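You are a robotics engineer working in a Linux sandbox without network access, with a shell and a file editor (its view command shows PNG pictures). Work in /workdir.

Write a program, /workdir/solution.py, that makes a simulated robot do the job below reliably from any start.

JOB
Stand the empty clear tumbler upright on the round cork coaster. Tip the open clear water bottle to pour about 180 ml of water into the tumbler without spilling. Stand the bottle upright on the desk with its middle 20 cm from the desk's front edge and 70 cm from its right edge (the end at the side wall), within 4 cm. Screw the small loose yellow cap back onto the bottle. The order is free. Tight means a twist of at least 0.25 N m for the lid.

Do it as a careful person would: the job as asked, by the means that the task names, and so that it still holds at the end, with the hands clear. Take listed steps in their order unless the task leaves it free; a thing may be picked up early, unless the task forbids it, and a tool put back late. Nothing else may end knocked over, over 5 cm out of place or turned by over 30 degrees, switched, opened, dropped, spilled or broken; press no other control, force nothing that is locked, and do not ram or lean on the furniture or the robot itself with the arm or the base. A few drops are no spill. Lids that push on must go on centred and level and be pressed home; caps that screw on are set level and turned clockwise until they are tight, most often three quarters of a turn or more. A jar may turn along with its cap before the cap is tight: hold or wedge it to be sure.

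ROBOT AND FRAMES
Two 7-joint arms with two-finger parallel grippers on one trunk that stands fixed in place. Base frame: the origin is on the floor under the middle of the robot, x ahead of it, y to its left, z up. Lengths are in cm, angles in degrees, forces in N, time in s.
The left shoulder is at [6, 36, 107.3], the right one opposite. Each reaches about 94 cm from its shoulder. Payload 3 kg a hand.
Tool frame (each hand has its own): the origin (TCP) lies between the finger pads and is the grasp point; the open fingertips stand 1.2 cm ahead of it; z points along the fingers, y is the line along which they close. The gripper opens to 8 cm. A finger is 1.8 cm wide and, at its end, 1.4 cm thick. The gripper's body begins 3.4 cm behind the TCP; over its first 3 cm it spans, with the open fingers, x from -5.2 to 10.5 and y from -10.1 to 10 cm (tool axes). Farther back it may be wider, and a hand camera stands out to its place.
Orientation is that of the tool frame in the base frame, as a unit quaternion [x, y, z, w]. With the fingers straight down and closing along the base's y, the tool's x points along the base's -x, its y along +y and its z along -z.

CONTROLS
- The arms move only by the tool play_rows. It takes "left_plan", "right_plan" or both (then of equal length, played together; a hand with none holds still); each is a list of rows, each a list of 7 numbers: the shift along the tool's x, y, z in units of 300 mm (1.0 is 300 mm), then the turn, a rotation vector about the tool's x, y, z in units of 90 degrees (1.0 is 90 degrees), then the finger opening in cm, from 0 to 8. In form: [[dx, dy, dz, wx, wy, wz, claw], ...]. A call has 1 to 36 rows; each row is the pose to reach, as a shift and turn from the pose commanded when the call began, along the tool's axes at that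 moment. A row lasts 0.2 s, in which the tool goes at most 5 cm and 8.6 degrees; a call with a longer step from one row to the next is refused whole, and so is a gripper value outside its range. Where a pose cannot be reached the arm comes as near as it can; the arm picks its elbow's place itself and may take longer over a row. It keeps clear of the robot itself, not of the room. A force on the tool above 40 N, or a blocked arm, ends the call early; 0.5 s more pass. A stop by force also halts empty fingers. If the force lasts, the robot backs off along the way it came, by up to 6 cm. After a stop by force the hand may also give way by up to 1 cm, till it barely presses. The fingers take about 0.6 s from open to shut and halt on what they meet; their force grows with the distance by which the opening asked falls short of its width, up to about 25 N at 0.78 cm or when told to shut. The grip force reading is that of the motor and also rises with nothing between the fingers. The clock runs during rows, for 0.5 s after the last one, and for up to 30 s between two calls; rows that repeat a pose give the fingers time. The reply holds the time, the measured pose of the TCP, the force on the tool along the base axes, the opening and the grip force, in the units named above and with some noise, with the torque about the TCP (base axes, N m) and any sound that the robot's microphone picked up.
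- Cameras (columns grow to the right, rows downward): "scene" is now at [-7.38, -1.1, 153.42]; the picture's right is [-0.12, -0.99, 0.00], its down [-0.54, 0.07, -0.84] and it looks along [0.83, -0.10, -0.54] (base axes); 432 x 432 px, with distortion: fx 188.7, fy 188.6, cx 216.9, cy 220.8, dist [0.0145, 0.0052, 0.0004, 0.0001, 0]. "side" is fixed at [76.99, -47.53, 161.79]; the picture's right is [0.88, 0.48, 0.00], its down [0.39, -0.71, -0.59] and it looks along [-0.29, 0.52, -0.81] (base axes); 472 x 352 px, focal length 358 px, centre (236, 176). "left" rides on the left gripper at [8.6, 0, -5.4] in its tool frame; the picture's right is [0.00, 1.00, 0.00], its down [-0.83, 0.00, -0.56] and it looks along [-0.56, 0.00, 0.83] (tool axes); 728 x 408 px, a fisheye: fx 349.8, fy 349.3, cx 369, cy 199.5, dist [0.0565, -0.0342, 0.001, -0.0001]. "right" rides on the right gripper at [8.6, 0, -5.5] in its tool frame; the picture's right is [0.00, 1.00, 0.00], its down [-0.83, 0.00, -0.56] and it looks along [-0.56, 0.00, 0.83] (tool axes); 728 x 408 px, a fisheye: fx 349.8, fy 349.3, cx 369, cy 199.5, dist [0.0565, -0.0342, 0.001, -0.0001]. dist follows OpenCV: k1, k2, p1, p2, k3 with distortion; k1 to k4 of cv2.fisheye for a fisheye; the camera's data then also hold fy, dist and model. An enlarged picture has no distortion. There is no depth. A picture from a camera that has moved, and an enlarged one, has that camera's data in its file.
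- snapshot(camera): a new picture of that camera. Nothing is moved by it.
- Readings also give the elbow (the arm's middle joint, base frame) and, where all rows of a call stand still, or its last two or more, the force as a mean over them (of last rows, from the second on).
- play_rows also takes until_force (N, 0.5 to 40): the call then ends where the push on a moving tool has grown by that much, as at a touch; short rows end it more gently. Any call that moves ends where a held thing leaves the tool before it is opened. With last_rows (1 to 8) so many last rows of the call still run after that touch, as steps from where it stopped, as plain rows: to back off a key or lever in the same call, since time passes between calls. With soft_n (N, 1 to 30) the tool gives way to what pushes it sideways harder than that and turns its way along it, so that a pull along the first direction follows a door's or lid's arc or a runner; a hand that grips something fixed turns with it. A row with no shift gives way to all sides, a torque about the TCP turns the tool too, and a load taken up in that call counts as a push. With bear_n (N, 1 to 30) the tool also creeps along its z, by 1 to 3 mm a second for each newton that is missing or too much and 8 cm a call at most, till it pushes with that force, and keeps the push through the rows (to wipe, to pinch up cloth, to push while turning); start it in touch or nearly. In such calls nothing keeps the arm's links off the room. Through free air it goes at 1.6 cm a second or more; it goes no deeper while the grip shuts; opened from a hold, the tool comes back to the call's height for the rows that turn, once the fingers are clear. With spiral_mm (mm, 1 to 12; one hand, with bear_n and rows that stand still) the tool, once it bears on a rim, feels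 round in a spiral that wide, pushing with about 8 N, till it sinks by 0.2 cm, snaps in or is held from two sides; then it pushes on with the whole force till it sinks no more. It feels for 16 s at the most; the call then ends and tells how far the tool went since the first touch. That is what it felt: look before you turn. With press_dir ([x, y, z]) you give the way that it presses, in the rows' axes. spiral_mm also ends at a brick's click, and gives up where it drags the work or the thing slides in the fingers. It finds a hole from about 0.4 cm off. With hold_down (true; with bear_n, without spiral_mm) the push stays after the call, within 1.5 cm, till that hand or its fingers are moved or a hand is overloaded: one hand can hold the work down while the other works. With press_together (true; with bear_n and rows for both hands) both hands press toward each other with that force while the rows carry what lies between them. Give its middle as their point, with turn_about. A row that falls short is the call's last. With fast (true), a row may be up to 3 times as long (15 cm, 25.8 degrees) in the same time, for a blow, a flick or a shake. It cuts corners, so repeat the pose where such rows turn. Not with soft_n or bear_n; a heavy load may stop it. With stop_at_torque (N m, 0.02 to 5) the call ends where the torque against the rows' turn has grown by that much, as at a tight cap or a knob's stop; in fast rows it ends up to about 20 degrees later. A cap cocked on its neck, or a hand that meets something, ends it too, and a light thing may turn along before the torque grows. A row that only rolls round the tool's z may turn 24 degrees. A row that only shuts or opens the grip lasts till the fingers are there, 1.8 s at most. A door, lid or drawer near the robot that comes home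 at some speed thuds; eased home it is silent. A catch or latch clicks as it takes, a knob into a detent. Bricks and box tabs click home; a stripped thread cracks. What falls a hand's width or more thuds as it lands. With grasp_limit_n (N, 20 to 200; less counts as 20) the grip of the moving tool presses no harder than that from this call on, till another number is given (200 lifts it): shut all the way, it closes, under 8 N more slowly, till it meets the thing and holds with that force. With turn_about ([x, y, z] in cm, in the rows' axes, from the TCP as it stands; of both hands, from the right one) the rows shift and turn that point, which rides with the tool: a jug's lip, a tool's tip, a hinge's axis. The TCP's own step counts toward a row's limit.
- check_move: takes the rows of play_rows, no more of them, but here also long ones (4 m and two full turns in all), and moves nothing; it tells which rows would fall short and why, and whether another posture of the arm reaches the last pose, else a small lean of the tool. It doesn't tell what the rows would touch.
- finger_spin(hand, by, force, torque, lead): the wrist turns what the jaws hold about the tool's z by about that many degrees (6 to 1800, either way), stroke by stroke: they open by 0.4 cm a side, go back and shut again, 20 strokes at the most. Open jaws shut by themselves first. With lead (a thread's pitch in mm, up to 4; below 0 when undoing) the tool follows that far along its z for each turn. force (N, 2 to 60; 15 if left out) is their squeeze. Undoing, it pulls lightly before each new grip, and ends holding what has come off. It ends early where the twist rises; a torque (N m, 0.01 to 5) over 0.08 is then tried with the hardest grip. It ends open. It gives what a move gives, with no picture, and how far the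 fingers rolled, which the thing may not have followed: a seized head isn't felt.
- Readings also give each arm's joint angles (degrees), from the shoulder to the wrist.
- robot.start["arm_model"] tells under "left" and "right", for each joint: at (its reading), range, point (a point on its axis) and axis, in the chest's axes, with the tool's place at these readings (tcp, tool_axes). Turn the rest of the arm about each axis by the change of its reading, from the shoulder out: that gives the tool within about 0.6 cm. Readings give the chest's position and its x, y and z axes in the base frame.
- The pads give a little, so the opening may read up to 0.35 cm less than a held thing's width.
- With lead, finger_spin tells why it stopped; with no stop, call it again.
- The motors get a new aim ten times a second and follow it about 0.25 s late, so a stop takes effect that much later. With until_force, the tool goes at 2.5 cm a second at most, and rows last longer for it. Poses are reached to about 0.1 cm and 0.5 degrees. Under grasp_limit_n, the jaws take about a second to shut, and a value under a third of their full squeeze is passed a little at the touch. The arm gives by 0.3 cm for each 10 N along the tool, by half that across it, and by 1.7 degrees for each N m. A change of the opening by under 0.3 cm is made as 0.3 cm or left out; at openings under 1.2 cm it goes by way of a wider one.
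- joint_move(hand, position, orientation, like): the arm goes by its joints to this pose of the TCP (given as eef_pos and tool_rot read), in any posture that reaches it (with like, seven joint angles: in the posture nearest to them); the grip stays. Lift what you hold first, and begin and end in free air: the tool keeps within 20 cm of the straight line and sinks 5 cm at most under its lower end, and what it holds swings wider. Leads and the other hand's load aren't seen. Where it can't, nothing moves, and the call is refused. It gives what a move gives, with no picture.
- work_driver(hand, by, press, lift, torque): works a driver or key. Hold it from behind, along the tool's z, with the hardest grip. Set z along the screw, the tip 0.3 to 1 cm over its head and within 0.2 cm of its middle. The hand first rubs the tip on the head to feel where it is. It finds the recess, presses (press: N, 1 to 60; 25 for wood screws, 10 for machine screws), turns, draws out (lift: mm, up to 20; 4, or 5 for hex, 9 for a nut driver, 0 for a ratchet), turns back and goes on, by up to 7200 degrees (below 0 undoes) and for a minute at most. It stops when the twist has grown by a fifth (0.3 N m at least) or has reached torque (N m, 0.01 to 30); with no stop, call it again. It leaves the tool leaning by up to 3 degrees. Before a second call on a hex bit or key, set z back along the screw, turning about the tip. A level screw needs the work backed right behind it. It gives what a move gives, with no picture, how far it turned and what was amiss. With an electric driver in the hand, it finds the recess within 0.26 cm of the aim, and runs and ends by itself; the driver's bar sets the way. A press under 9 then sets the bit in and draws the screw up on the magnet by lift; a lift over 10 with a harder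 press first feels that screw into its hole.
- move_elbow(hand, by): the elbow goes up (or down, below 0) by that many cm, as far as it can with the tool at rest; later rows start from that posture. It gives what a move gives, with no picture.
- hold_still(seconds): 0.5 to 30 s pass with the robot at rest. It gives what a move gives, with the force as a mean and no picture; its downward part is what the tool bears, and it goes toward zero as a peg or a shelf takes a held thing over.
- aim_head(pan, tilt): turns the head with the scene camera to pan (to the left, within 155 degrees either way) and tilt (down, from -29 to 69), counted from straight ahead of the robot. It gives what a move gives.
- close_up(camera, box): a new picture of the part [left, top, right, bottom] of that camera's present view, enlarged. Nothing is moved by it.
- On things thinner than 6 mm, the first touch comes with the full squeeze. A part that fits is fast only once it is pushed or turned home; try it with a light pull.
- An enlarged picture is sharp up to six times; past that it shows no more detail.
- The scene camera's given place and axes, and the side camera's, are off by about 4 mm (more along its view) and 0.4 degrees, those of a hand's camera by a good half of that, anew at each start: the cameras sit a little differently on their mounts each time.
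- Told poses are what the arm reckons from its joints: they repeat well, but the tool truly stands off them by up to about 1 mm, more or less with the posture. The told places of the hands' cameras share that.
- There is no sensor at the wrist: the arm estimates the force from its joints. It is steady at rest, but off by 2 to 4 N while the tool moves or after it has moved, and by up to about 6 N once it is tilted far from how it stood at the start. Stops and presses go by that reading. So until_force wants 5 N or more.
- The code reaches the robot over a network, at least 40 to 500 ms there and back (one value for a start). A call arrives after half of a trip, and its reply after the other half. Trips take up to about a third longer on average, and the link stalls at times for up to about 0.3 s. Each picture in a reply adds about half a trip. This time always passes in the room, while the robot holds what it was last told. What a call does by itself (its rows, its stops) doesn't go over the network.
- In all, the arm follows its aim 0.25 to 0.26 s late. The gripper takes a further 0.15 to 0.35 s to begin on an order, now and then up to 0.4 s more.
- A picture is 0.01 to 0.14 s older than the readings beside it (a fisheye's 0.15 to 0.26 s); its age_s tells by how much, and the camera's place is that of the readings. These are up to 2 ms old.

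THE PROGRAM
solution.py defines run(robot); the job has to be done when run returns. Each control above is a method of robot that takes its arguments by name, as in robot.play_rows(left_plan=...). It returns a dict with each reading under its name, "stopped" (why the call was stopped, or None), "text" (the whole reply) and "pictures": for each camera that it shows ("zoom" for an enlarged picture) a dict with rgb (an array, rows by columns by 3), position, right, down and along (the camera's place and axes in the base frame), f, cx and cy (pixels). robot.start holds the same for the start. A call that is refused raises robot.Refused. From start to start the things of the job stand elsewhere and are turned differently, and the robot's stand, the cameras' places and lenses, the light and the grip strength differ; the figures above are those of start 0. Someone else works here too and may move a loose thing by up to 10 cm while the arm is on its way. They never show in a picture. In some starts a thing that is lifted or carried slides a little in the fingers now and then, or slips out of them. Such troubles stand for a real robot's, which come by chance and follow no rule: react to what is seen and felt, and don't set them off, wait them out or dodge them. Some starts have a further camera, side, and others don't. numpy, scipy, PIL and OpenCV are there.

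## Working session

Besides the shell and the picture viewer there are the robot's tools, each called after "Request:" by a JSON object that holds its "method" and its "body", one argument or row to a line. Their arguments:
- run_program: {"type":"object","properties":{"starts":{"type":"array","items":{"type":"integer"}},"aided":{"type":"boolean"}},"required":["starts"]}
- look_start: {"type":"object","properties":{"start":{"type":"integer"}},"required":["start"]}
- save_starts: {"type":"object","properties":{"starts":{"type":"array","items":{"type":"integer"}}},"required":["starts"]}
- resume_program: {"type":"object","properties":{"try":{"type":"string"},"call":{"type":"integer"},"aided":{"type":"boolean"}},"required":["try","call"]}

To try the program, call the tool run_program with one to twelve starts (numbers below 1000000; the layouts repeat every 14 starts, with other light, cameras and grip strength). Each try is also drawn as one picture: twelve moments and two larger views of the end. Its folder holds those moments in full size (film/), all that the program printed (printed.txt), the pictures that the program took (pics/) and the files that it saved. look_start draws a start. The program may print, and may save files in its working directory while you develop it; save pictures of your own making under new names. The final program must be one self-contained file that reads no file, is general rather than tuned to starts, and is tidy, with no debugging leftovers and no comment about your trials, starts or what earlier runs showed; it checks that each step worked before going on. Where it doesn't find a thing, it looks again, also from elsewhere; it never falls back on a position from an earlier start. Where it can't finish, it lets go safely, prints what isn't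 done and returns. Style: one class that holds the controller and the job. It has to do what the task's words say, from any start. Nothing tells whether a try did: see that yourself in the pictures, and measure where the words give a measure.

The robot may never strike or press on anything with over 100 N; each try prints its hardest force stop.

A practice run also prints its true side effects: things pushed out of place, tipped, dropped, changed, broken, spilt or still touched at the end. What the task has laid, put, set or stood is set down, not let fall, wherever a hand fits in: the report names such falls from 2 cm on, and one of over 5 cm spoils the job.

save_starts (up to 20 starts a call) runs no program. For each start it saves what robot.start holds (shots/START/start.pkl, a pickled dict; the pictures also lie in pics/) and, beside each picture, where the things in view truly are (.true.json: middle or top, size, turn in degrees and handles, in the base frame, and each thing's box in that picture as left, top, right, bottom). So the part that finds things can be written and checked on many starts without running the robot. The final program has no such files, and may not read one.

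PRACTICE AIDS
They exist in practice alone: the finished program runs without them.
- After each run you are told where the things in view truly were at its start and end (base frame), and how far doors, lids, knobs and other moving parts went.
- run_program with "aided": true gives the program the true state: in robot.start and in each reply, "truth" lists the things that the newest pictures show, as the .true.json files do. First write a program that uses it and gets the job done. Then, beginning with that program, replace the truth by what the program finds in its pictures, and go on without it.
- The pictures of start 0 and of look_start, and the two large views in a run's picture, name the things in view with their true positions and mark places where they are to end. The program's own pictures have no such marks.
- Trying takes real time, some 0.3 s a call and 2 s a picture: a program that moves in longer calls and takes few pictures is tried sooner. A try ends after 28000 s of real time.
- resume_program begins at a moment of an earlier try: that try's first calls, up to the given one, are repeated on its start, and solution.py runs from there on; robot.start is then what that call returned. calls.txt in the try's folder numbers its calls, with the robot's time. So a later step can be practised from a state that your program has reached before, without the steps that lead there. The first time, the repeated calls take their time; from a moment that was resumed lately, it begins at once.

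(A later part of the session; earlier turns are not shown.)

View /tmp/m.png

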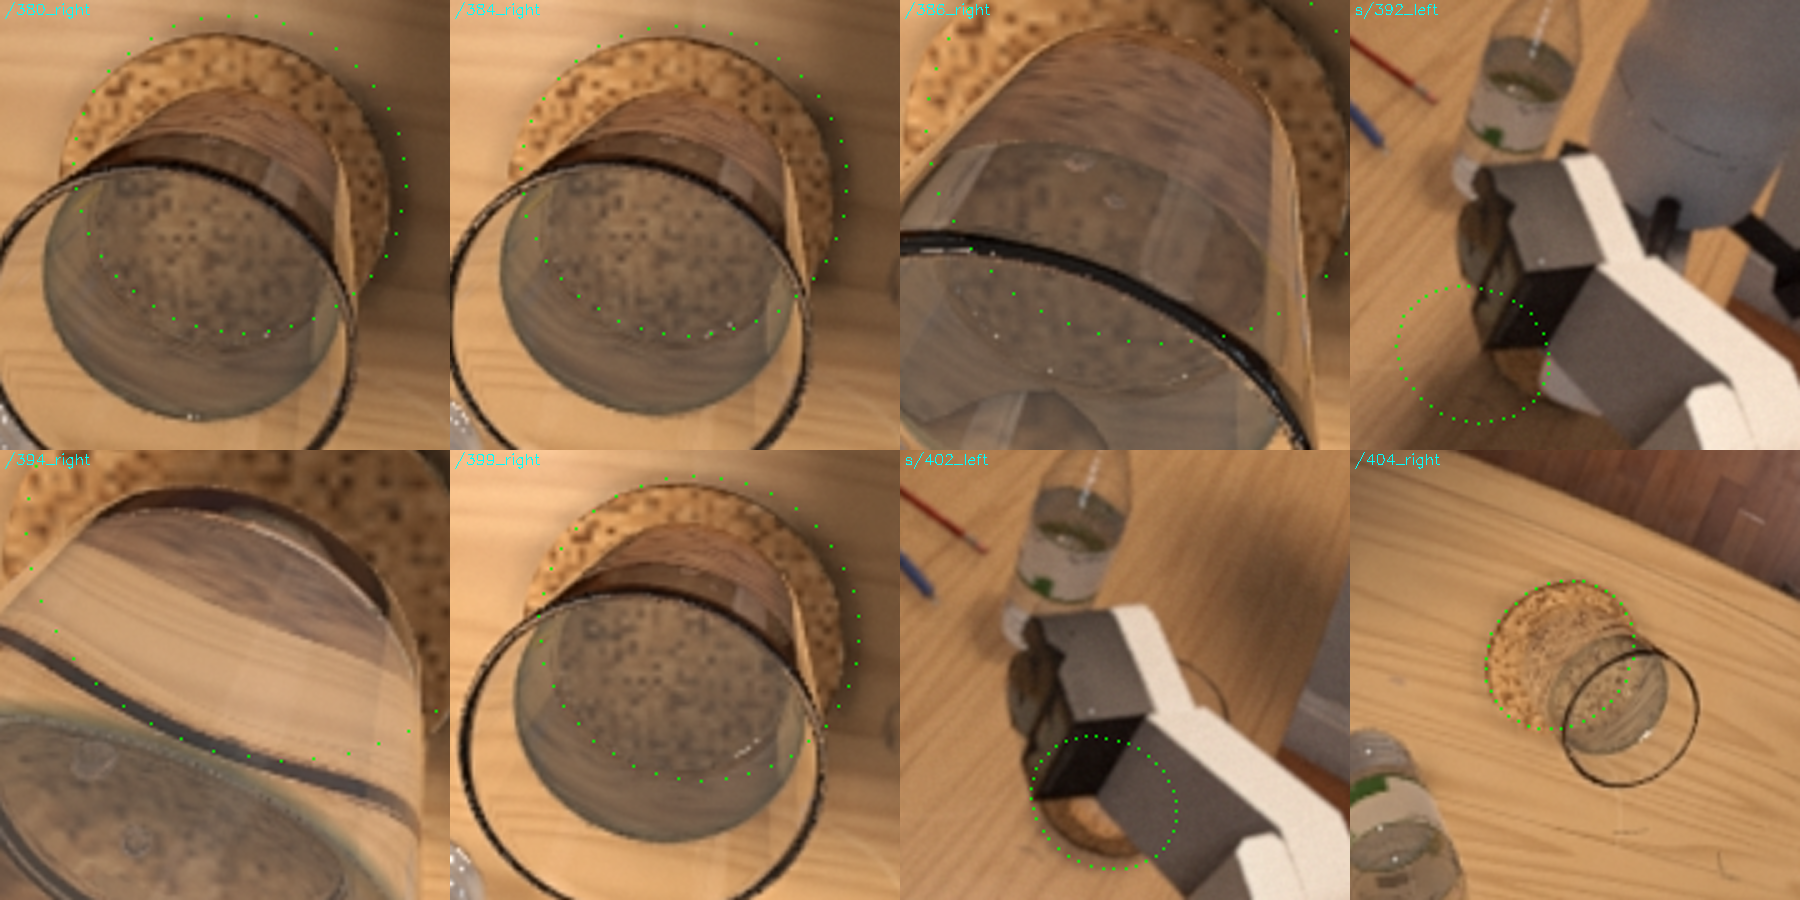

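```bash
cd /workdir && wc -l src/*.py job.py && cat src/a_head.py src/b_vision.py
```

```text
   150 src/a_head.py
   146 src/b_vision.py
   257 src/c_control.py
   101 src/d_look.py
   141 src/e_handle.py
   206 src/f_job.py
   216 src/g_rest.py
  1217 job.py
  2434 total
"""Stand the tumbler on the coaster, pour 180 ml into it, cap the bottle and stand it at its place.

The right hand moves the tumbler, watches the pour, fits the cap and carries the closed bottle.
The left hand pours and holds the bottle against the twist. Things are found with the hand
cameras, and every move is first rehearsed on a model of the arms.

Units are cm, degrees and ml. A pose is [x, y, z, yaw, pitch, roll]: pitch 0 points the fingers
down, pitch 90 points them level toward yaw, and roll turns about the fingers.
"""
import collections
import itertools
import math

import cv2
import numpy as np
from scipy.optimize import brentq
from scipy.spatial.transform import Rotation

# The job
POUR_ML, POUR_SLACK = 180.0, 7.0
GOAL_FROM_FRONT, GOAL_FROM_RIGHT, GOAL_TOLERANCE = 20.0, 70.0, 4.0
TIGHT_TORQUE = 0.4

# The things: heights count from each thing's foot
DESK_TOP = 75.0
COASTER_RADIUS, COASTER_HEIGHT = 5.0, 0.6
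CAP_RADIUS, CAP_HEIGHT = 1.6, 1.32
RIM_RADIUS, TUMBLER_HEIGHT = 3.82, 9.2
TUMBLER_INSIDE = np.array([[1.1, 3.25], [9.2, 3.68]])  # height, radius
BOTTLE_RADIUS, BOTTLE_HEIGHT, MOUTH_RADIUS = 3.2, 21.3, 1.1
BOTTLE_INSIDE = np.array([[0.15, 2.6], [1.0, 3.12], [13.6, 3.12], [15, 2.9], [19.3, 1.15], [21.3, 1.1]])
CAP_SEATED, CAP_TIGHT = 20.65, 20.38  # the cap's lower edge on the neck
THREAD_PITCH_MM = 3.2
OUTLINES = {  # stacked cylinders: radius, top
    "tumbler": [(4.0, TUMBLER_HEIGHT)],
    "bottle": [(3.25, 16.5), (2.3, 19.0), (1.7, 21.8)],
    "cap": [(CAP_RADIUS, CAP_HEIGHT)],
    "coaster": [(COASTER_RADIUS, COASTER_HEIGHT)],
}

# The handling
CAMERA_IN_TOOL = np.array([8.6, 0.0, -5.45])
FINGERTIP = 1.2
PAD_BORDER = np.array([[0.73, 5.07, 0.91], [0.73, 5.05, -0.49], [0.73, 4.04, -1.46]])  # of the black pad, fully open
CARRY_SPEED, TURN_RATE = 8.0, 26.0
TUMBLER_SWING = 0.5  # held by its rim, its foot hangs this much toward the fingers
BOTTLE_GRIP_HEIGHT, BOTTLE_GRIP_SHORT = 8.0, 0.4
# The opening on the way in, the least and the most that a good grip reads, and the height of carrying:
# a deep grip leaves a thing room to slide, a shallow one keeps its fall short.
Hold = collections.namedtuple("Hold", "opening least most height")
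HOLDS = {("right", "tumbler"): Hold(4.0, 0.15, 1.0, 3.3), ("right", "cap"): Hold(5.0, 2.7, 3.4, 1.7),
         ("right", "bottle"): Hold(6.0, 2.7, 3.5, 1.7), ("left", "bottle"): Hold(8.0, 5.6, 6.6, 3.5)}
YAWS = {"left": range(-110, 11, 5), "right": range(-100, 221, 10)}
BACK_FROM_FRONT, BACK_HEIGHT = 48.0, 25.0  # the back of the desk is never entered
NEAREST_X = 47.0  # nearer the trunk, the arm is in its own way
CLUTTER_HEIGHT = 15.0  # taken for all that lies about nearer the front
REST = {"left": np.array([58.0, 30.0, 120.0, -15.0, 0.0, 0.0]), "right": np.array([58.0, -24.0, 118.0, 15.0, 0.0, 0.0])}
SIDE_GRIP_POSE = np.array([66.0, 34.0, 116.0, -45.0, 90.0, 180.0])
SIDE_GRIP_POSTURE = [-80.0, 30.0, 90.0, 125.0, 135.0, 30.0, 20.0]
SUNKEN_ARM = 72.0  # from this angle of the second joint on, the elbow hangs too low to reach across the desk
LOOKOUTS = np.array([[62.0, 2.0, 116.0, 30.0, 0.0, 0.0], [66.0, -42.0, 114.0, -10.0, 0.0, 0.0],
                     [74.0, -14.0, 114.0, 60.0, 15.0, 0.0], [54.0, -12.0, 110.0, 0.0, 0.0, 0.0]])
PARKING_Y = -34.0  # before the right shoulder
LIP_SHORT = 0.6  # the stream leaves the lip this far before the tumbler's middle
AIM_TILT = 55.0  # no water flows yet at this tilt
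WATCH_DIP, WATCH_PITCH = 20.0, 40.0  # of the line of sight to the water, and of the hand that watches it
MOVED = 2.0  # a thing that is seen this far from its known place has been moved
HOVER, FIRST_TURN = 1.4, 100.0  # of the cap: its height over the mouth, and the turn that starts the thread
ATTEMPTS, ROUNDS = 5, 8

UP = np.array([0.0, 0.0, 1.0])
NO_ARM = np.array([[0.0, 0.0, -100.0, 0.0]])
OTHER = {"left": "right", "right": "left"}


class Setback(Exception):
    """A step did not work out and has to be tried again from a safe state."""


def turn_of(pose):
    """Rotation matrices of one or more poses."""
    pose = np.asarray(pose, float)
    angles = pose[..., 3:].reshape(-1, 3) * [1, -1, 1] + [0, 180, 0]
    return Rotation.from_euler("ZYZ", angles, degrees=True).as_matrix().reshape(pose.shape[:-1] + (3, 3))


def pose_with(point, in_tool, yaw, pitch, roll=0.0):
    """The pose that brings a point which rides with the tool to the given point."""
    pose = np.array([0.0, 0.0, 0.0, yaw, pitch, roll])
    pose[:3] = point - turn_of(pose) @ np.asarray(in_tool, float)
    return pose


def shifted(pose, shift):
    return pose + np.concatenate([shift, np.zeros(3)])


def heading(yaw):
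    return np.array([math.cos(math.radians(yaw)), math.sin(math.radians(yaw)), 0.0])


def circle(count):
    angle = np.arange(count) * 2 * math.pi / count
    return np.stack([np.cos(angle), np.sin(angle), np.zeros(count)], axis=1)


def apart(a, b):
    """Distance along the desk."""
    return np.linalg.norm(np.asarray(a)[..., :2] - np.asarray(b)[..., :2], axis=-1)


def hand_balls(opening):
    """The gripper, its camera and the wrist as rows of x, y, z, radius; the four finger balls come first."""
    balls = [(0, side * (opening / 2 + out), z, radius)
             for side in (-1, 1) for out, z, radius in ((0.7, 0.2, 1.0), (1.1, -2.0, 1.4))]
    balls += [(5.3 * x, 10.2 * y, z, 0) for x, y, _ in circle(16) for z in (-3.4, -7.0, -10.0)]
    balls += [(x, y, -3.4, 0) for x in (-2.5, 2.5) for y in (-5.5, -2, 2, 5.5)]
    balls += [(x, y, z, 0) for x in (7.0, 11.0) for y in (-1.5, 1.5) for z in (-4.0, -8.0)]
    balls += [(0, -5.2, -8, 4.6), (0, 5.2, -8, 4.6), (9, 0, -6.2, 2.0), (0, 0, -13.5, 5.0),
              (4.5, 0, -13.0, 4.2), (0, 0, -20.7, 5.8), (0, 0, -25.5, 5.5)]
    return np.array(balls, float)


def thing_balls(name):
    """An upright thing as rows of x, y, z, radius, about the middle of its foot."""
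    radius, height = OUTLINES[name][0][0], OUTLINES[name][-1][1]
    balls = [(*(radius * point), 0) for point in circle(10)]
    for z in np.arange(radius, height, 2.5):
        balls.append((0, 0, z, next(r for r, top in OUTLINES[name] if z <= top)))
    return np.array(balls, float)


def tumbler_volume(level):
    """Water in the tumbler when its surface stands that high over the foot."""
    floor, low = TUMBLER_INSIDE[0]
    high = np.interp(level, *TUMBLER_INSIDE.T)
    return math.pi * max(level - floor, 0.0) * (low * low + low * high + high * high) / 3


def bottle_capacity(tilt):
    """The most water that stays in the bottle at that tilt."""
    z = np.linspace(BOTTLE_INSIDE[0, 0], BOTTLE_HEIGHT, 200)
    radius = np.interp(z, *BOTTLE_INSIDE.T)
    surface = np.clip((MOUTH_RADIUS - (BOTTLE_HEIGHT - z) / math.tan(math.radians(tilt))) / radius, -1, 1)
    area = radius ** 2 * (np.arccos(surface) - surface * np.sqrt(1 - surface ** 2))
    return float(area.sum() * (z[1] - z[0]))


def tilt_that_keeps(volume):
    return brentq(lambda tilt: bottle_capacity(tilt) - volume, 30, 120, xtol=0.005)


def arc(radius, height, first, last, count=16):
    """Part of a circle about a thing's axis, as rows of: toward the camera, across, up."""
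    angle = np.radians(np.linspace(first, last, count))
    return np.stack([radius * np.cos(angle), radius * np.sin(angle), np.full(count, height)], axis=1)


def flanks(low_radius, low, high_radius, high):
    """The right and the left outline of a cone, in the same terms."""
    ends = np.array([[0.12 * low_radius, low_radius, low], [0.12 * high_radius, high_radius, high]])
    return np.linspace(*ends, 8), np.linspace(*ends[::-1], 8) * [1, -1, 1]


def cap_cues(height, breadth=0.15, clear=0.12):
    return [("gold", "bright", arc(1.52, height + 1.27, 105, 255, 24), breadth, clear),
            ("gold", "bright", arc(1.54, height + 0.07, -75, 75, 24), breadth, clear)]


# What things look like. A cue holds: a channel of the picture, the kind of contour in it, the
# contour's points, its breadth, and the contrast that counts as clear.
CUES = {
    "tumbler": [("dark", "ridge", arc(3.88, 9.1, 0, 350, 48), 0.5, 0.15)],
    "bottle": [("gold", "ridge", arc(1.48, 20.05, -90, 90), 0.35, 0.08),
               ("green", "ridge", arc(BOTTLE_RADIUS, 11.0, -65, 65), 0.4, 0.03),
               ("green", "bright", arc(BOTTLE_RADIUS, 6.25, -65, 65), 0.12, 0.05)]
    + [("yellow", "dim", flank, 0.35, 0.05) for flank in flanks(BOTTLE_RADIUS, 7.0, BOTTLE_RADIUS, 11.0)],
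    "cap": cap_cues(0.0),
    "coaster": [("speckle", "bright", arc(COASTER_RADIUS, 0.5, 0, 345, 24), 1.0, 0.4),
                ("speckle", "area", arc(2.5, 0.6, 0, 315, 12), 1.0, 0.4),
                ("green", "dim", arc(COASTER_RADIUS, 0.6, 100, 260), 0.35, 0.02),
                ("dark", "bright", arc(COASTER_RADIUS, 0.0, -80, 80), 0.3, 0.1)],
    "closed bottle": cap_cues(CAP_TIGHT),
    "held cap": cap_cues(0.0, 0.05, 0.3),
    "near rim": [("dark", "ridge", arc(3.87, 9.15, -90, 90, 24), 0.35, 0.15)],
    "tumbler wall": [("yellow", "groove", flank, 0.35, 0.03) for flank in flanks(3.5, 3.0, 3.77, 8.0)],
    "collar": [("yellow", "bright", arc(1.545, 19.87, -85, 85, 40), 0.05, 0.3)],
    "water": [("green", "bright", arc(3.48, -0.1, -60, 60, 24), 0.12, 0.012),
              ("green", "dim", arc(3.48, 0.16, -60, 60, 24), 0.12, 0.012),
              ("green", "bright", arc(3.48, 0.18, 110, 250, 24), 0.12, 0.012)],
    # These are given in axes of their own: the bottle's, the tool's and the desk's.
    "ring": [("gold", "ridge", arc(1.48, 20.05, 0, 350, 36), 0.3, 0.08)],
    "pads": [("dark", "bright", np.linspace(*PAD_BORDER[i:i + 2], 12)[1:-1][::-side] * [1, side, 1], 0.05, 1.0)
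             for side in (1, -1) for i in (0, 1)],
    "front edge": [(name, kind, np.linspace([0, 60, 0], [0, -70, 0], 66), 0.6, clear)
                   for name, kind, clear in (("bare", "bright", 0.7), ("dark", "dim", 0.4))],
    "right edge": [("yellow", "bright", np.linspace([2, 0, 0], [26, 0, 0], 24), 0.6, 0.1)],
}
LEAST_SCORE = {"tumbler": 0.39, "bottle": 0.32, "closed bottle": 0.42, "cap": 0.42, "coaster": 0.53, "held cap": 0.3,
               "collar": 0.3, "near rim": 0.45, "tumbler wall": 0.2, "water": 0.26, "ring": 0.3, "pads": 0.3,
               "front edge": 0.24, "right edge": 0.3}


def project(picture, points):
    """The pixels at which points of the base frame appear."""
    axes = np.array([picture["right"], picture["down"], picture["along"]], np.float32)
    x, y, z = np.moveaxis((points - picture["position"]).astype(np.float32) @ axes.T, -1, 0)
    if picture.get("model") == "fisheye":
        radius = np.hypot(x, y) + 1e-6
        angle = np.minimum(np.arctan2(radius, z), 1.3)
        scale = angle * np.polyval(np.float32([*picture["dist"][::-1], 1]), angle * angle) / radius
    else:
        scale = 1 / np.maximum(z, 1e-3)
    return np.stack([picture["cx"] + picture["f"] * scale * x,
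                     picture["cy"] + picture.get("fy", picture["f"]) * scale * y], axis=-1)


def sample(image, pixels):
    """Values of an image at a grid of pixels; not a number outside it."""
    parts = [cv2.remap(image, part, None, cv2.INTER_LINEAR, borderValue=(np.nan,) * 3)
             for part in np.array_split(pixels.astype(np.float32), 1 + len(pixels) // 30000)]
    return np.concatenate(parts)


def channel(picture, name):
    """A quality of each pixel whose contrasts are the same in light and shade; it is kept with the picture."""
    if name in picture:
        return picture[name]
    if name == "gold":  # yellower than the wood of the desk
        yellow = channel(picture, "yellow")
        image = np.maximum(yellow, np.percentile(yellow[::4, ::4], 70))
    elif name == "wood":
        yellow = channel(picture, "yellow")
        image = np.float32((yellow > 0.5 * np.percentile(yellow[::4, ::4], 80)) & (channel(picture, "green") < -0.04))
    elif name == "bare":  # the desk with nothing on it
        wood, yellow, dark = (channel(picture, other) for other in ("wood", "yellow", "dark"))
        image = wood * (yellow > 0.68 * np.median(yellow[wood > 0])) * (dark < np.median(dark[wood > 0]) + 0.7)
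    elif name == "speckle":  # fine detail that runs all ways, over a whole patch, as in cork
        wood = channel(picture, "wood")
        energy = np.log(np.maximum(cv2.cornerMinEigenVal(channel(picture, "dark"), 5), 1e-7)) / 2
        image = cv2.GaussianBlur(np.clip(energy - np.median(energy[wood > 0]), 0, 1.5) * wood, (0, 0), 1.2)
        image = cv2.morphologyEx(image, cv2.MORPH_OPEN, cv2.getStructuringElement(cv2.MORPH_ELLIPSE, (13, 13)))
    else:
        rgb = cv2.GaussianBlur(picture["rgb"].astype(np.float32), (0, 0), max(0.6, picture["f"] / 900)) + 8
        red, green, blue = np.moveaxis(rgb, -1, 0)
        picture.update(yellow=1 - blue / np.minimum(red, green), green=(green - red) / (green + red),
                       dark=-np.log(red + green + blue))
        image = picture[name]
    picture[name] = image
    return image


def match(picture, cues, feet, axes=None):
    """How well the picture shows a thing's contours if it stands at each of the feet; 1 is the best."""
    if axes is None:
        toward = (picture["position"] - feet) * [1, 1, 0] / apart(picture["position"], feet)[:, None]
        axes = np.stack([toward, np.cross(UP, toward), np.broadcast_to(UP, feet.shape)], axis=1)
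    scores = []
    for name, kind, contour, breadth, clear in cues:
        points = feet[:, None] + contour @ axes
        image, pixels = channel(picture, name), project(picture, points)
        size = breadth * picture["f"] / np.linalg.norm(picture["position"] - points[:, len(contour) // 2], axis=1)
        outward = np.gradient(pixels, axis=1)[..., ::-1] * np.float32([-1, 1])
        outward *= (np.maximum(size, 1.3)[:, None] / (np.linalg.norm(outward, axis=2) + 1e-6))[..., None]
        inner, on, outer = (sample(image, pixels + side * outward) for side in (-1, 0, 1))
        contrast = {"bright": inner - outer, "dim": outer - inner, "area": on,
                    "ridge": on - np.maximum(inner, outer), "groove": np.minimum(inner, outer) - on}[kind]
        contrast = np.nan_to_num(contrast).clip(-clear / 2, None)
        scores.append(contrast / (np.abs(contrast) + clear))
    return np.hstack(scores).mean(axis=1)


def grid(reach, step):
    """Points that fill a box about the origin."""
    lines = [np.arange(-math.ceil(half / step), math.ceil(half / step) + 1) * step for half in reach]
    return np.stack(np.meshgrid(*lines, indexing="ij"), axis=-1).reshape(-1, 3)


def locate(picture, cues, middle, reach, step, axes=None):
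    """The foot within reach of the middle at which the picture shows the cues best, and its score."""
    directions = np.eye(3) if axes is None else axes
    feet = middle + grid(reach, step) @ directions
    for _ in range(4):
        scores = match(picture, cues, feet, axes)
        best = feet[np.argsort(-scores)[:12]]
        feet = (best[:, None] + grid(np.sign(reach) * step, step / 2) @ directions).reshape(-1, 3)
        step /= 2
    return best[0], scores.max()


def locate_in_all(pictures, cues, middle, reach):
    """The foot on which several pictures agree most, and the best single score."""
    candidates = [locate(picture, cues, middle, reach, 0.33)[0] for picture in pictures]
    fits = [[locate(picture, cues, foot, (0.5, 0.5, 0), 0.25) for picture in pictures] for foot in candidates]
    feet, scores = map(np.array, zip(*max(fits, key=lambda fit: sum(score for _, score in fit))))
    return np.average(feet, axis=0, weights=np.maximum(scores, 0.01) ** 4), scores.max()
```

```bash
cd /workdir && cat src/c_control.py src/d_look.py
```

```text
class PouringJob:
    """The controller of the two arms and the job that they do."""

    def __init__(self, robot):
        self.robot = robot
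        self.state = robot.start
        self.random = np.random.default_rng(0)
        self.arm = {hand: self.arm_geometry(hand) for hand in OTHER}
        self.pose = {hand: np.array([*self.state[hand + "_eef_pos"], 0.0, 0.0, 0.0]) for hand in OTHER}
        self.commanded = {hand: self.measured(hand) for hand in OTHER}
        self.claw = {hand: 8.0 for hand in OTHER}
        self.load = {hand: None for hand in OTHER}  # name, and foot and axes in the tool frame
        self.place = {}  # the middle of the foot of each thing that stands on the desk
        self.camera_error = {hand: np.zeros(3) for hand in OTHER}  # in the tool frame
        self.front, self.wall, self.goal = 0.0, -100.0, None
        self.room = np.full((1, 1), 100.0)  # for each square cm from the desk's corner on, the distance to clutter
        self.poured = 0.0
        self.cap_is_tight = False

    # Model of the arms

    def arm_geometry(self, hand):
        """Joints of an arm in the base frame, and the balls that stand for its forearm."""
        model = self.state["arm_model"][hand]
        chest, axes = np.array(self.state["chest position"]), np.array(self.state["chest axes"])
        points, spin = chest + np.array(model["point"]) @ axes, np.array(model["axis"]) @ axes
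        spin /= np.linalg.norm(spin, axis=1, keepdims=True)
        limits = np.array(model["range"], float)
        limits[3, 0] = 27.0  # the elbow is straight there
        elbow, wrist = points[3], points[4]
        housing = spin[5] * (1 if hand == "right" else -1)
        back = (elbow - wrist) / np.linalg.norm(elbow - wrist)
        forearm = [(*(wrist + back * b + housing * h), radius) for b, h, radius in
                   ((0, 0, 7), (0, 7.5, 5.5), (9, 7.5, 4.5), (17, 4, 5.5), (25, 0, 7), (39, 0, 9))]
        return {"at": np.array(model["at"]), "points": points, "spin": spin, "limits": limits,
                "tcp": chest + np.array(model["tcp"]) @ axes,
                "axes": self.measured(hand)[1], "forearm": np.array(forearm)}

    def kinematics(self, hand, joints):
        """For rows of joint angles: the TCP, the tool's axes, the Jacobian and the forearm's balls."""
        arm = self.arm[hand]
        turn, shift = np.tile(np.eye(3), (len(joints), 1, 1)), np.zeros((len(joints), 3))
        points, spins, forearm = [], [], None
        for i, (point, spin) in enumerate(zip(arm["points"], arm["spin"])):
            points.append(turn @ point + shift)
            spins.append(turn @ spin)
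            turn = turn @ Rotation.from_rotvec(np.outer(joints[:, i] - arm["at"][i], spin), degrees=True).as_matrix()
            shift = points[-1] - turn @ point
            if i == 4:
                forearm = arm["forearm"][:, :3] @ turn.swapaxes(1, 2) + shift[:, None]
        tcp = turn @ arm["tcp"] + shift
        points, spins = np.stack(points, 1), np.stack(spins, 1)
        jacobian = np.concatenate([np.cross(spins, tcp[:, None] - points), 30 * spins], axis=2).swapaxes(1, 2)
        return tcp, turn @ arm["axes"], jacobian, forearm

    def follow(self, hand, joints, poses, rounds=2):
        """Joint angles that reach the poses with the least motion, as the arm itself does, and what they miss by."""
        goal, limits = turn_of(poses), self.arm[hand]["limits"]
        for remaining in range(rounds, -1, -1):
            tcp, axes, jacobian, _ = self.kinematics(hand, joints)
            error = np.hstack([poses[:, :3] - tcp, 30 * Rotation.from_matrix(goal @ axes.swapaxes(1, 2)).as_rotvec()])
            if not remaining:
                return joints, np.linalg.norm(error, axis=1)
            gain = np.linalg.solve(jacobian @ jacobian.swapaxes(1, 2) + 0.3 * np.eye(6), error[..., None])
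            step = np.degrees(jacobian.swapaxes(1, 2) @ gain)[..., 0]
            step /= np.maximum(1, np.abs(step).max(axis=1, keepdims=True) / 15)
            joints = np.clip(joints + step, limits[:, 0], limits[:, 1])

    def body(self, hand, joints, load, opening):
        """Centres and radii of the balls of a hand, its forearm and, last, its load."""
        tcp, axes, _, forearm = self.kinematics(hand, joints)
        own = hand_balls(opening)
        centres = [own[:, :3] @ axes.swapaxes(1, 2) + tcp[:, None], forearm]
        radii = [own[:, 3], self.arm[hand]["forearm"][:, 3]]
        if load:
            name, foot, thing_axes = load
            balls = thing_balls(name)
            centres.append((balls[:, :3] @ thing_axes.T + foot) @ axes.swapaxes(1, 2) + tcp[:, None])
            radii.append(balls[:, 3])
        return np.concatenate(centres, axis=1), np.concatenate(radii), len(own) + forearm.shape[1]

    def arm_balls(self, hand, joints=None):
        """The solid balls of an arm, by default as it stands, for the other arm to keep clear of."""
        joints = self.joints(hand) if joints is None else joints
        carried = self.load[hand] if self.load[hand] and self.load[hand][0] not in self.place else None
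        centres, radii, _ = self.body(hand, joints[None], carried, self.claw[hand])
        return np.column_stack([centres[0], radii])[radii > 0]

    def clearance(self, centres, radii, own, things, other_arm):
        """The least gap of each body to the desk, the things on it and the other arm."""
        x, y, z = centres[..., 0], centres[..., 1], centres[..., 2] - DESK_TOP
        desk = np.hypot(np.maximum(self.front - x, 0), np.maximum(z, 0)) - radii
        back = np.minimum(np.maximum(self.front + BACK_FROM_FRONT - x, z - BACK_HEIGHT), y - self.wall - 5) - radii
        gaps = [desk[:, 4:own].min(axis=1) + 0.3, back.min(axis=1) + 2]
        for name, foot in things.items():
            beside = np.hypot(x - foot[0], y - foot[1])
            for radius, top in OUTLINES[name]:
                over = z + DESK_TOP - foot[2] - top
                gaps.append((np.maximum(beside - radius, over * (3 if top < 2 else 1)) - radii).min(axis=1))
        solid = radii > 0
        between = np.linalg.norm(centres[:, solid, None] - other_arm[:, :3], axis=3)
        gaps.append((between - radii[solid, None] - other_arm[:, 3]).min(axis=(1, 2)) - 2)
        return np.min(gaps, axis=0)

    def gap_to_clutter(self, centres, radii):
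        cells = np.clip(centres[..., :2] - [self.front, self.wall], 0, np.array(self.room.shape) - 1).astype(int)
        over = centres[..., 2] - DESK_TOP - CLUTTER_HEIGHT
        return (np.maximum(self.room[cells[..., 0], cells[..., 1]], over) - radii).min(axis=1)

    def rehearse(self, hand, paths, ignore=(), jump=True, load=None, opening=None, other_arm=None):
        """Costs of candidate paths (infinite where one does not work) and the joint angles at their ends.

        With jump, the way to a path's first pose only settles the posture and is not checked.
        """
        paths = np.asarray(paths, float)
        count, limits = len(paths), self.arm[hand]["limits"]
        start, joints = np.tile(self.pose[hand], (count, 1)), np.tile(self.joints(hand), (count, 1))
        load = load or self.load[hand]
        opening = self.claw[hand] if opening is None else opening
        other_arm = self.arm_balls(OTHER[hand]) if other_arm is None else other_arm
        things = {name: foot for name, foot in self.place.items() if name not in ignore}
        works, least = np.ones(count, bool), np.full((3, count), np.inf)
        for leg in range(paths.shape[1]):
            way = paths[:, leg] - start
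            checked = leg > 0 or not jump
            size = max(np.linalg.norm(way[:, :3], axis=1).max() / 2.5, np.abs(way[:, 3:]).sum(axis=1).max() / 8)
            steps = max(1, math.ceil(size if checked else size / 2))
            for step in range(1, steps + 1):
                live = np.flatnonzero(works)
                if not len(live):
                    break
                poses = start[live] + way[live] * step / steps
                angles, miss = self.follow(hand, joints[live], poses, 2 if step < steps else 4)
                joints[live] = angles
                if checked or step == steps:
                    centres, radii, own = self.body(hand, angles, load, opening)
                    margin = np.minimum(angles - limits[:, 0], limits[:, 1] - angles).min(axis=1)
                    gap = self.clearance(centres, radii, own, things, other_arm)
                    least[:, live] = np.minimum(least[:, live], [margin, gap, self.gap_to_clutter(centres, radii)])
                    works[live] = (miss < 0.4) & (margin > 3) & (gap > 0.4)
            start = paths[:, leg]
        cramped, close, cluttered = np.maximum([[25], [4], [3]] - least, 0)
        cost = 2 * (cramped / 20) ** 2 + 3 * (close / 3.5) ** 2 + 0.8 * np.minimum(cluttered, 8)
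        return np.where(works, cost, np.inf), joints

    # Moves

    def measured(self, hand):
        return np.array(self.state[hand + "_eef_pos"]), Rotation.from_quat(self.state[hand + "_tool_rot"]).as_matrix()

    def joints(self, hand):
        return np.array(self.state[hand + "_joint angles"])

    def resume_from_reading(self, hand):
        """Take over the pose in which the robot itself has left a hand."""
        position, axes = self.commanded[hand] = self.measured(hand)
        pose = self.pose[hand] = np.concatenate([position, self.pose[hand][3:]])
        if pose[4] == 0:
            pose[3] += Rotation.from_matrix(axes @ turn_of(pose).T).as_rotvec(degrees=True)[2]

    def play(self, hand, poses, **options):
        """Run through the poses in one call; tells why it was stopped, if it was."""
        poses = np.asarray(poses, float)
        position, axes = self.commanded[hand]
        shifts = (poses[:, :3] - position) @ axes / 30
        turns = Rotation.from_matrix(axes.T @ turn_of(poses)).as_rotvec(degrees=True) / 90
        rows = np.column_stack([shifts, turns, np.full(len(poses), self.claw[hand])])
        self.state = self.robot.play_rows(**{hand + "_plan": rows.tolist()}, **options)
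        position, axes = self.measured(hand)
        poses = np.vstack([self.pose[hand], poses])
        errors = Rotation.from_matrix(axes @ turn_of(poses).swapaxes(1, 2)).as_rotvec()
        misses = np.linalg.norm(poses[:, :3] - position, axis=1) + 20 * np.linalg.norm(errors, axis=1)
        stopped = self.state["stopped"] or ("the arm fell short" if misses[-1] > 1.5 else None)
        if stopped or "bear_n" in options:
            self.pose[hand] = poses[np.argmin(misses)]
            self.resume_from_reading(hand)
        else:
            # Readings jitter and commands drift: the belief lies between the two.
            self.pose[hand] = poses[-1]
            self.commanded[hand] = (poses[-1, :3] + 0.4 * (position - poses[-1, :3]),
                                    Rotation.from_rotvec(0.4 * errors[-1]).as_matrix() @ turn_of(poses[-1]))
        return stopped

    def move(self, hand, goal, speed=15.0, **options):
        """A straight, eased move."""
        start = self.pose[hand]
        way = goal - start
        count = max(2, math.ceil(5 * max(np.linalg.norm(way[:3]) / speed, np.abs(way[3:]).sum() / TURN_RATE)))
        parts = math.ceil(count / 36)
        time = np.linspace(0, 1, math.ceil(count / parts) + 1)[1:]
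        for part in range(parts):
            shares = (part + time * time * (3 - 2 * time)) / parts
            self.check(hand, self.play(hand, start + np.outer(shares, way), **options))

    def check(self, hand, stopped=None):
        """Make sure that a move ran to its end and that shut fingers still hold their load."""
        if self.load[hand] and not self.claw[hand] and not self.holds(hand):
            raise Setback(f"the {self.load[hand][0]} slipped out")
        if stopped:
            raise Setback(stopped)

    def feel_down(self, hand, height, beyond=0.0, speed=1.5):
        """Lower the TCP to a height, or that much beyond, until it touches; tells how far above the height it stays.

        The force is only an estimate, so an early touch counts only if it is felt twice.
        """
        goal, before = shifted(self.pose[hand], UP * (height - beyond - self.pose[hand][2])), np.inf
        while True:
            count = min(36, max(2, math.ceil(5 * abs(self.pose[hand][2] - goal[2]) / speed)))
            touched = self.play(hand, np.linspace(self.pose[hand], goal, count + 1)[1:], until_force=6)
            self.check(hand)
            left = self.pose[hand][2] - height
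            if not touched or left < 0.3 or before - left < 0.3:
                return left
            before = left

    def travel(self, hand, goal, **options):
        if not self.try_travel(hand, goal, **options):
            raise Setback(f"the {hand} hand finds no clear way")

    def try_travel(self, hand, goal, ignore=(), speed=15.0, climb=25.0):
        """Go to a pose by the cheapest clear way that rises by climb at the most; tells whether there is one."""
        start = self.pose[hand]
        paths = [[start, start, goal]]
        for height in max(start[2], goal[2]) + np.linspace(0, climb, 6):
            paths.append([shifted(end, UP * (height - end[2])) for end in (start, goal)] + [goal])
        fair = self.rehearse(hand, [[start], [goal]], ignore)[0].max() + 0.7
        for more in (0, 150, 400):
            paths += [self.detour(start, goal, climb) for _ in range(more)]
            cost, _ = self.rehearse(hand, paths, ignore, jump=False)
            if cost.min() < fair:
                break
        if not np.isfinite(cost.min()):
            return False
        legs = np.diff(np.array([[start] + path for path in paths]), axis=1)
        for pose in paths[np.argmin(cost + np.linalg.norm(legs[..., :3], axis=2).sum(axis=1) / 30)]:
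            if np.abs(pose - self.pose[hand]).max() > 0.02:
                self.move(hand, pose, speed)
        return True

    def detour(self, start, goal, climb):
        """A path to the goal by way of two random poses."""
        spread = self.random.uniform(3, 16)
        path = [start + (goal - start) * share for share in np.sort(self.random.uniform(-0.3, 1.3, 2)).clip(0, 1)]
        for pose in path:
            pose[[0, 1, 3]] += self.random.normal(0, spread, 3)
            pose[0] = max(pose[0], NEAREST_X)
            pose[2] += self.random.uniform(0, climb) * self.random.integers(2)
        return path + [goal]

    def set_claw(self, hand, opening):
        """Open or shut the fingers and wait for them; tells the opening that they reach."""
        self.claw[hand] = opening
        self.state = self.robot.play_rows(**{hand + "_plan": [[0, 0, 0, 0, 0, 0, opening]] * 5})
        return self.state[hand + "_opening"]

    # Looking

    def photograph(self, hand, box=None):
        """A picture from a hand's camera, or an enlarged part of one."""
        reply = self.robot.close_up(camera=hand, box=box) if box else self.robot.snapshot(camera=hand)
        picture = dict(reply["pictures"]["zoom" if box else hand])
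        picture["position"] = picture["position"] + self.measured(hand)[1] @ self.camera_error[hand]
        return picture

    def box_around(self, picture, point, half):
        middle = np.clip(project(picture, point), half, np.array(picture["rgb"].shape[1::-1]) - half)
        return np.concatenate([middle - half, middle + half]).round().tolist()

    def calibrate(self, hand):
        """Find out from the open finger pads where a camera truly sits; gives the picture."""
        self.set_claw(hand, 8.0)
        picture = self.photograph(hand)
        tcp, axes = self.measured(hand)
        seen, score = locate(picture, CUES["pads"], tcp, (1.0, 1.0, 1.0), 0.09, axes.T)
        if score > LEAST_SCORE["pads"]:
            self.camera_error[hand] += axes.T @ (tcp - seen)
            picture["position"] += tcp - seen
        return picture

    def find_desk(self, pictures):
        """Find the desk's front and right edge, and from them the bottle's place; tells whether they show."""
        turns = [np.array([heading(yaw), heading(yaw + 90), UP]) for yaw in np.arange(-8, 8.1, 0.5)]
        fits = [(*locate(picture, CUES["front edge"], np.array([60, 0, DESK_TOP]), (20, 0, 0), 0.4, axes), axes)
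                for picture in pictures for axes in turns]
        front, front_score, axes = max(fits, key=lambda fit: fit[1])
        corner, score = locate(pictures[-1], CUES["right edge"], front - axes[1] * 80, (0, 25, 0), 0.4, axes)
        if front_score > LEAST_SCORE["front edge"] and score > LEAST_SCORE["right edge"]:
            self.front, self.wall = front[0], corner[1]
            self.goal = corner + np.array([GOAL_FROM_FRONT, GOAL_FROM_RIGHT, 0]) @ axes
        return self.goal is not None

    def find(self, pictures, name, known=None):
        """The foot of a thing near its known place or anywhere on the desk; None if the pictures don't show it."""
        looks = "closed bottle" if name == "bottle" and self.cap_is_tight else name
        middle, reach = ([self.front + 23, -8], (22, 50, 0)) if known is None else (known[:2], (12, 12, 0))
        foot, score = locate_in_all(pictures, CUES[looks], np.array([*middle, DESK_TOP]), reach)
        if name in ("tumbler", "cap") and apart(foot, self.place.get("coaster", np.zeros(3))) < COASTER_RADIUS:
            foot, score = locate_in_all(pictures, CUES[looks], foot + UP * COASTER_HEIGHT, (1.5, 1.5, 0))
        expected = known is not None and apart(foot, known) < MOVED
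        return foot if score > LEAST_SCORE[looks] * (0.7 if expected else 1.0) else None

    def look(self, hand, *names):
        """Measure the named things anew and note any other that has been moved; tells whether those were seen."""
        picture = self.photograph(hand)
        eye, missing = picture["position"], set(names)
        for name, known in self.place.items():
            steep = eye[2] - known[2] - OUTLINES[name][-1][1] / 2 > 0.8 * apart(eye, known)
            foot = self.find([picture], name, known) if steep or name in names else None
            if foot is None:
                continue
            missing.discard(name)
            sharp = name in names and name != "coaster"  # its soft outline is measured no better from close by
            if apart(foot, known) > (1.3 if sharp else MOVED):
                self.place[name] = foot
            elif sharp:
                sight = (known - eye) * [1, 1, 0] / apart(known, eye)
                self.place[name] = foot if steep else foot - sight * (sight @ (foot - known))
        return not missing

    def look_from_afar(self, hand, name):
        self.rest(hand)
        if not self.look(hand, name):
            raise Setback(f"the {name} is no longer where it was seen")

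    def survey(self):
        """Find the desk, the things of the job and the clutter, from the rest poses and if need be from elsewhere."""
        pictures = [self.calibrate(hand) for hand in ("left", "right")]
        missing = ["coaster", "tumbler", "bottle"] + ["cap"] * (not self.cap_is_tight)
        lookouts = iter(LOOKOUTS)
        while True:
            if self.goal is not None or self.find_desk(pictures):
                for name in missing[:]:
                    foot = self.find(pictures, name, self.place.get(name))
                    foot = self.find(pictures, name) if foot is None else foot
                    if foot is not None:
                        self.place[name] = foot
                        missing.remove(name)
                self.map_clutter(pictures)
            if not missing:
                return
            if not any(self.try_travel("right", lookout) for lookout in lookouts):
                self.place = {name: foot for name, foot in self.place.items() if name not in missing}
                raise Setback("nowhere to be seen: " + ", ".join(missing))
            pictures.append(self.photograph("right"))

    def map_clutter(self, pictures):
        """Whatever hides the bare desk in all pictures, and is no thing of the job, is clutter."""
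        cells = np.stack(np.meshgrid(self.front + np.arange(BACK_FROM_FRONT), self.wall + np.arange(160),
                                     [DESK_TOP + 4], indexing="ij"), axis=-1)[:, :, 0]
        views = np.array([sample(channel(picture, "bare"), project(picture, cells)) for picture in pictures])
        taken = ~(views > 0.5).any(axis=0) & np.isfinite(views).any(axis=0)
        for foot in self.place.values():
            taken &= apart(cells, foot) > 9
        taken = cv2.morphologyEx(np.uint8(taken), cv2.MORPH_OPEN, np.ones((5, 5), np.uint8), borderValue=0)
        self.room = cv2.distanceTransform(1 - taken, cv2.DIST_L2, 5)
```

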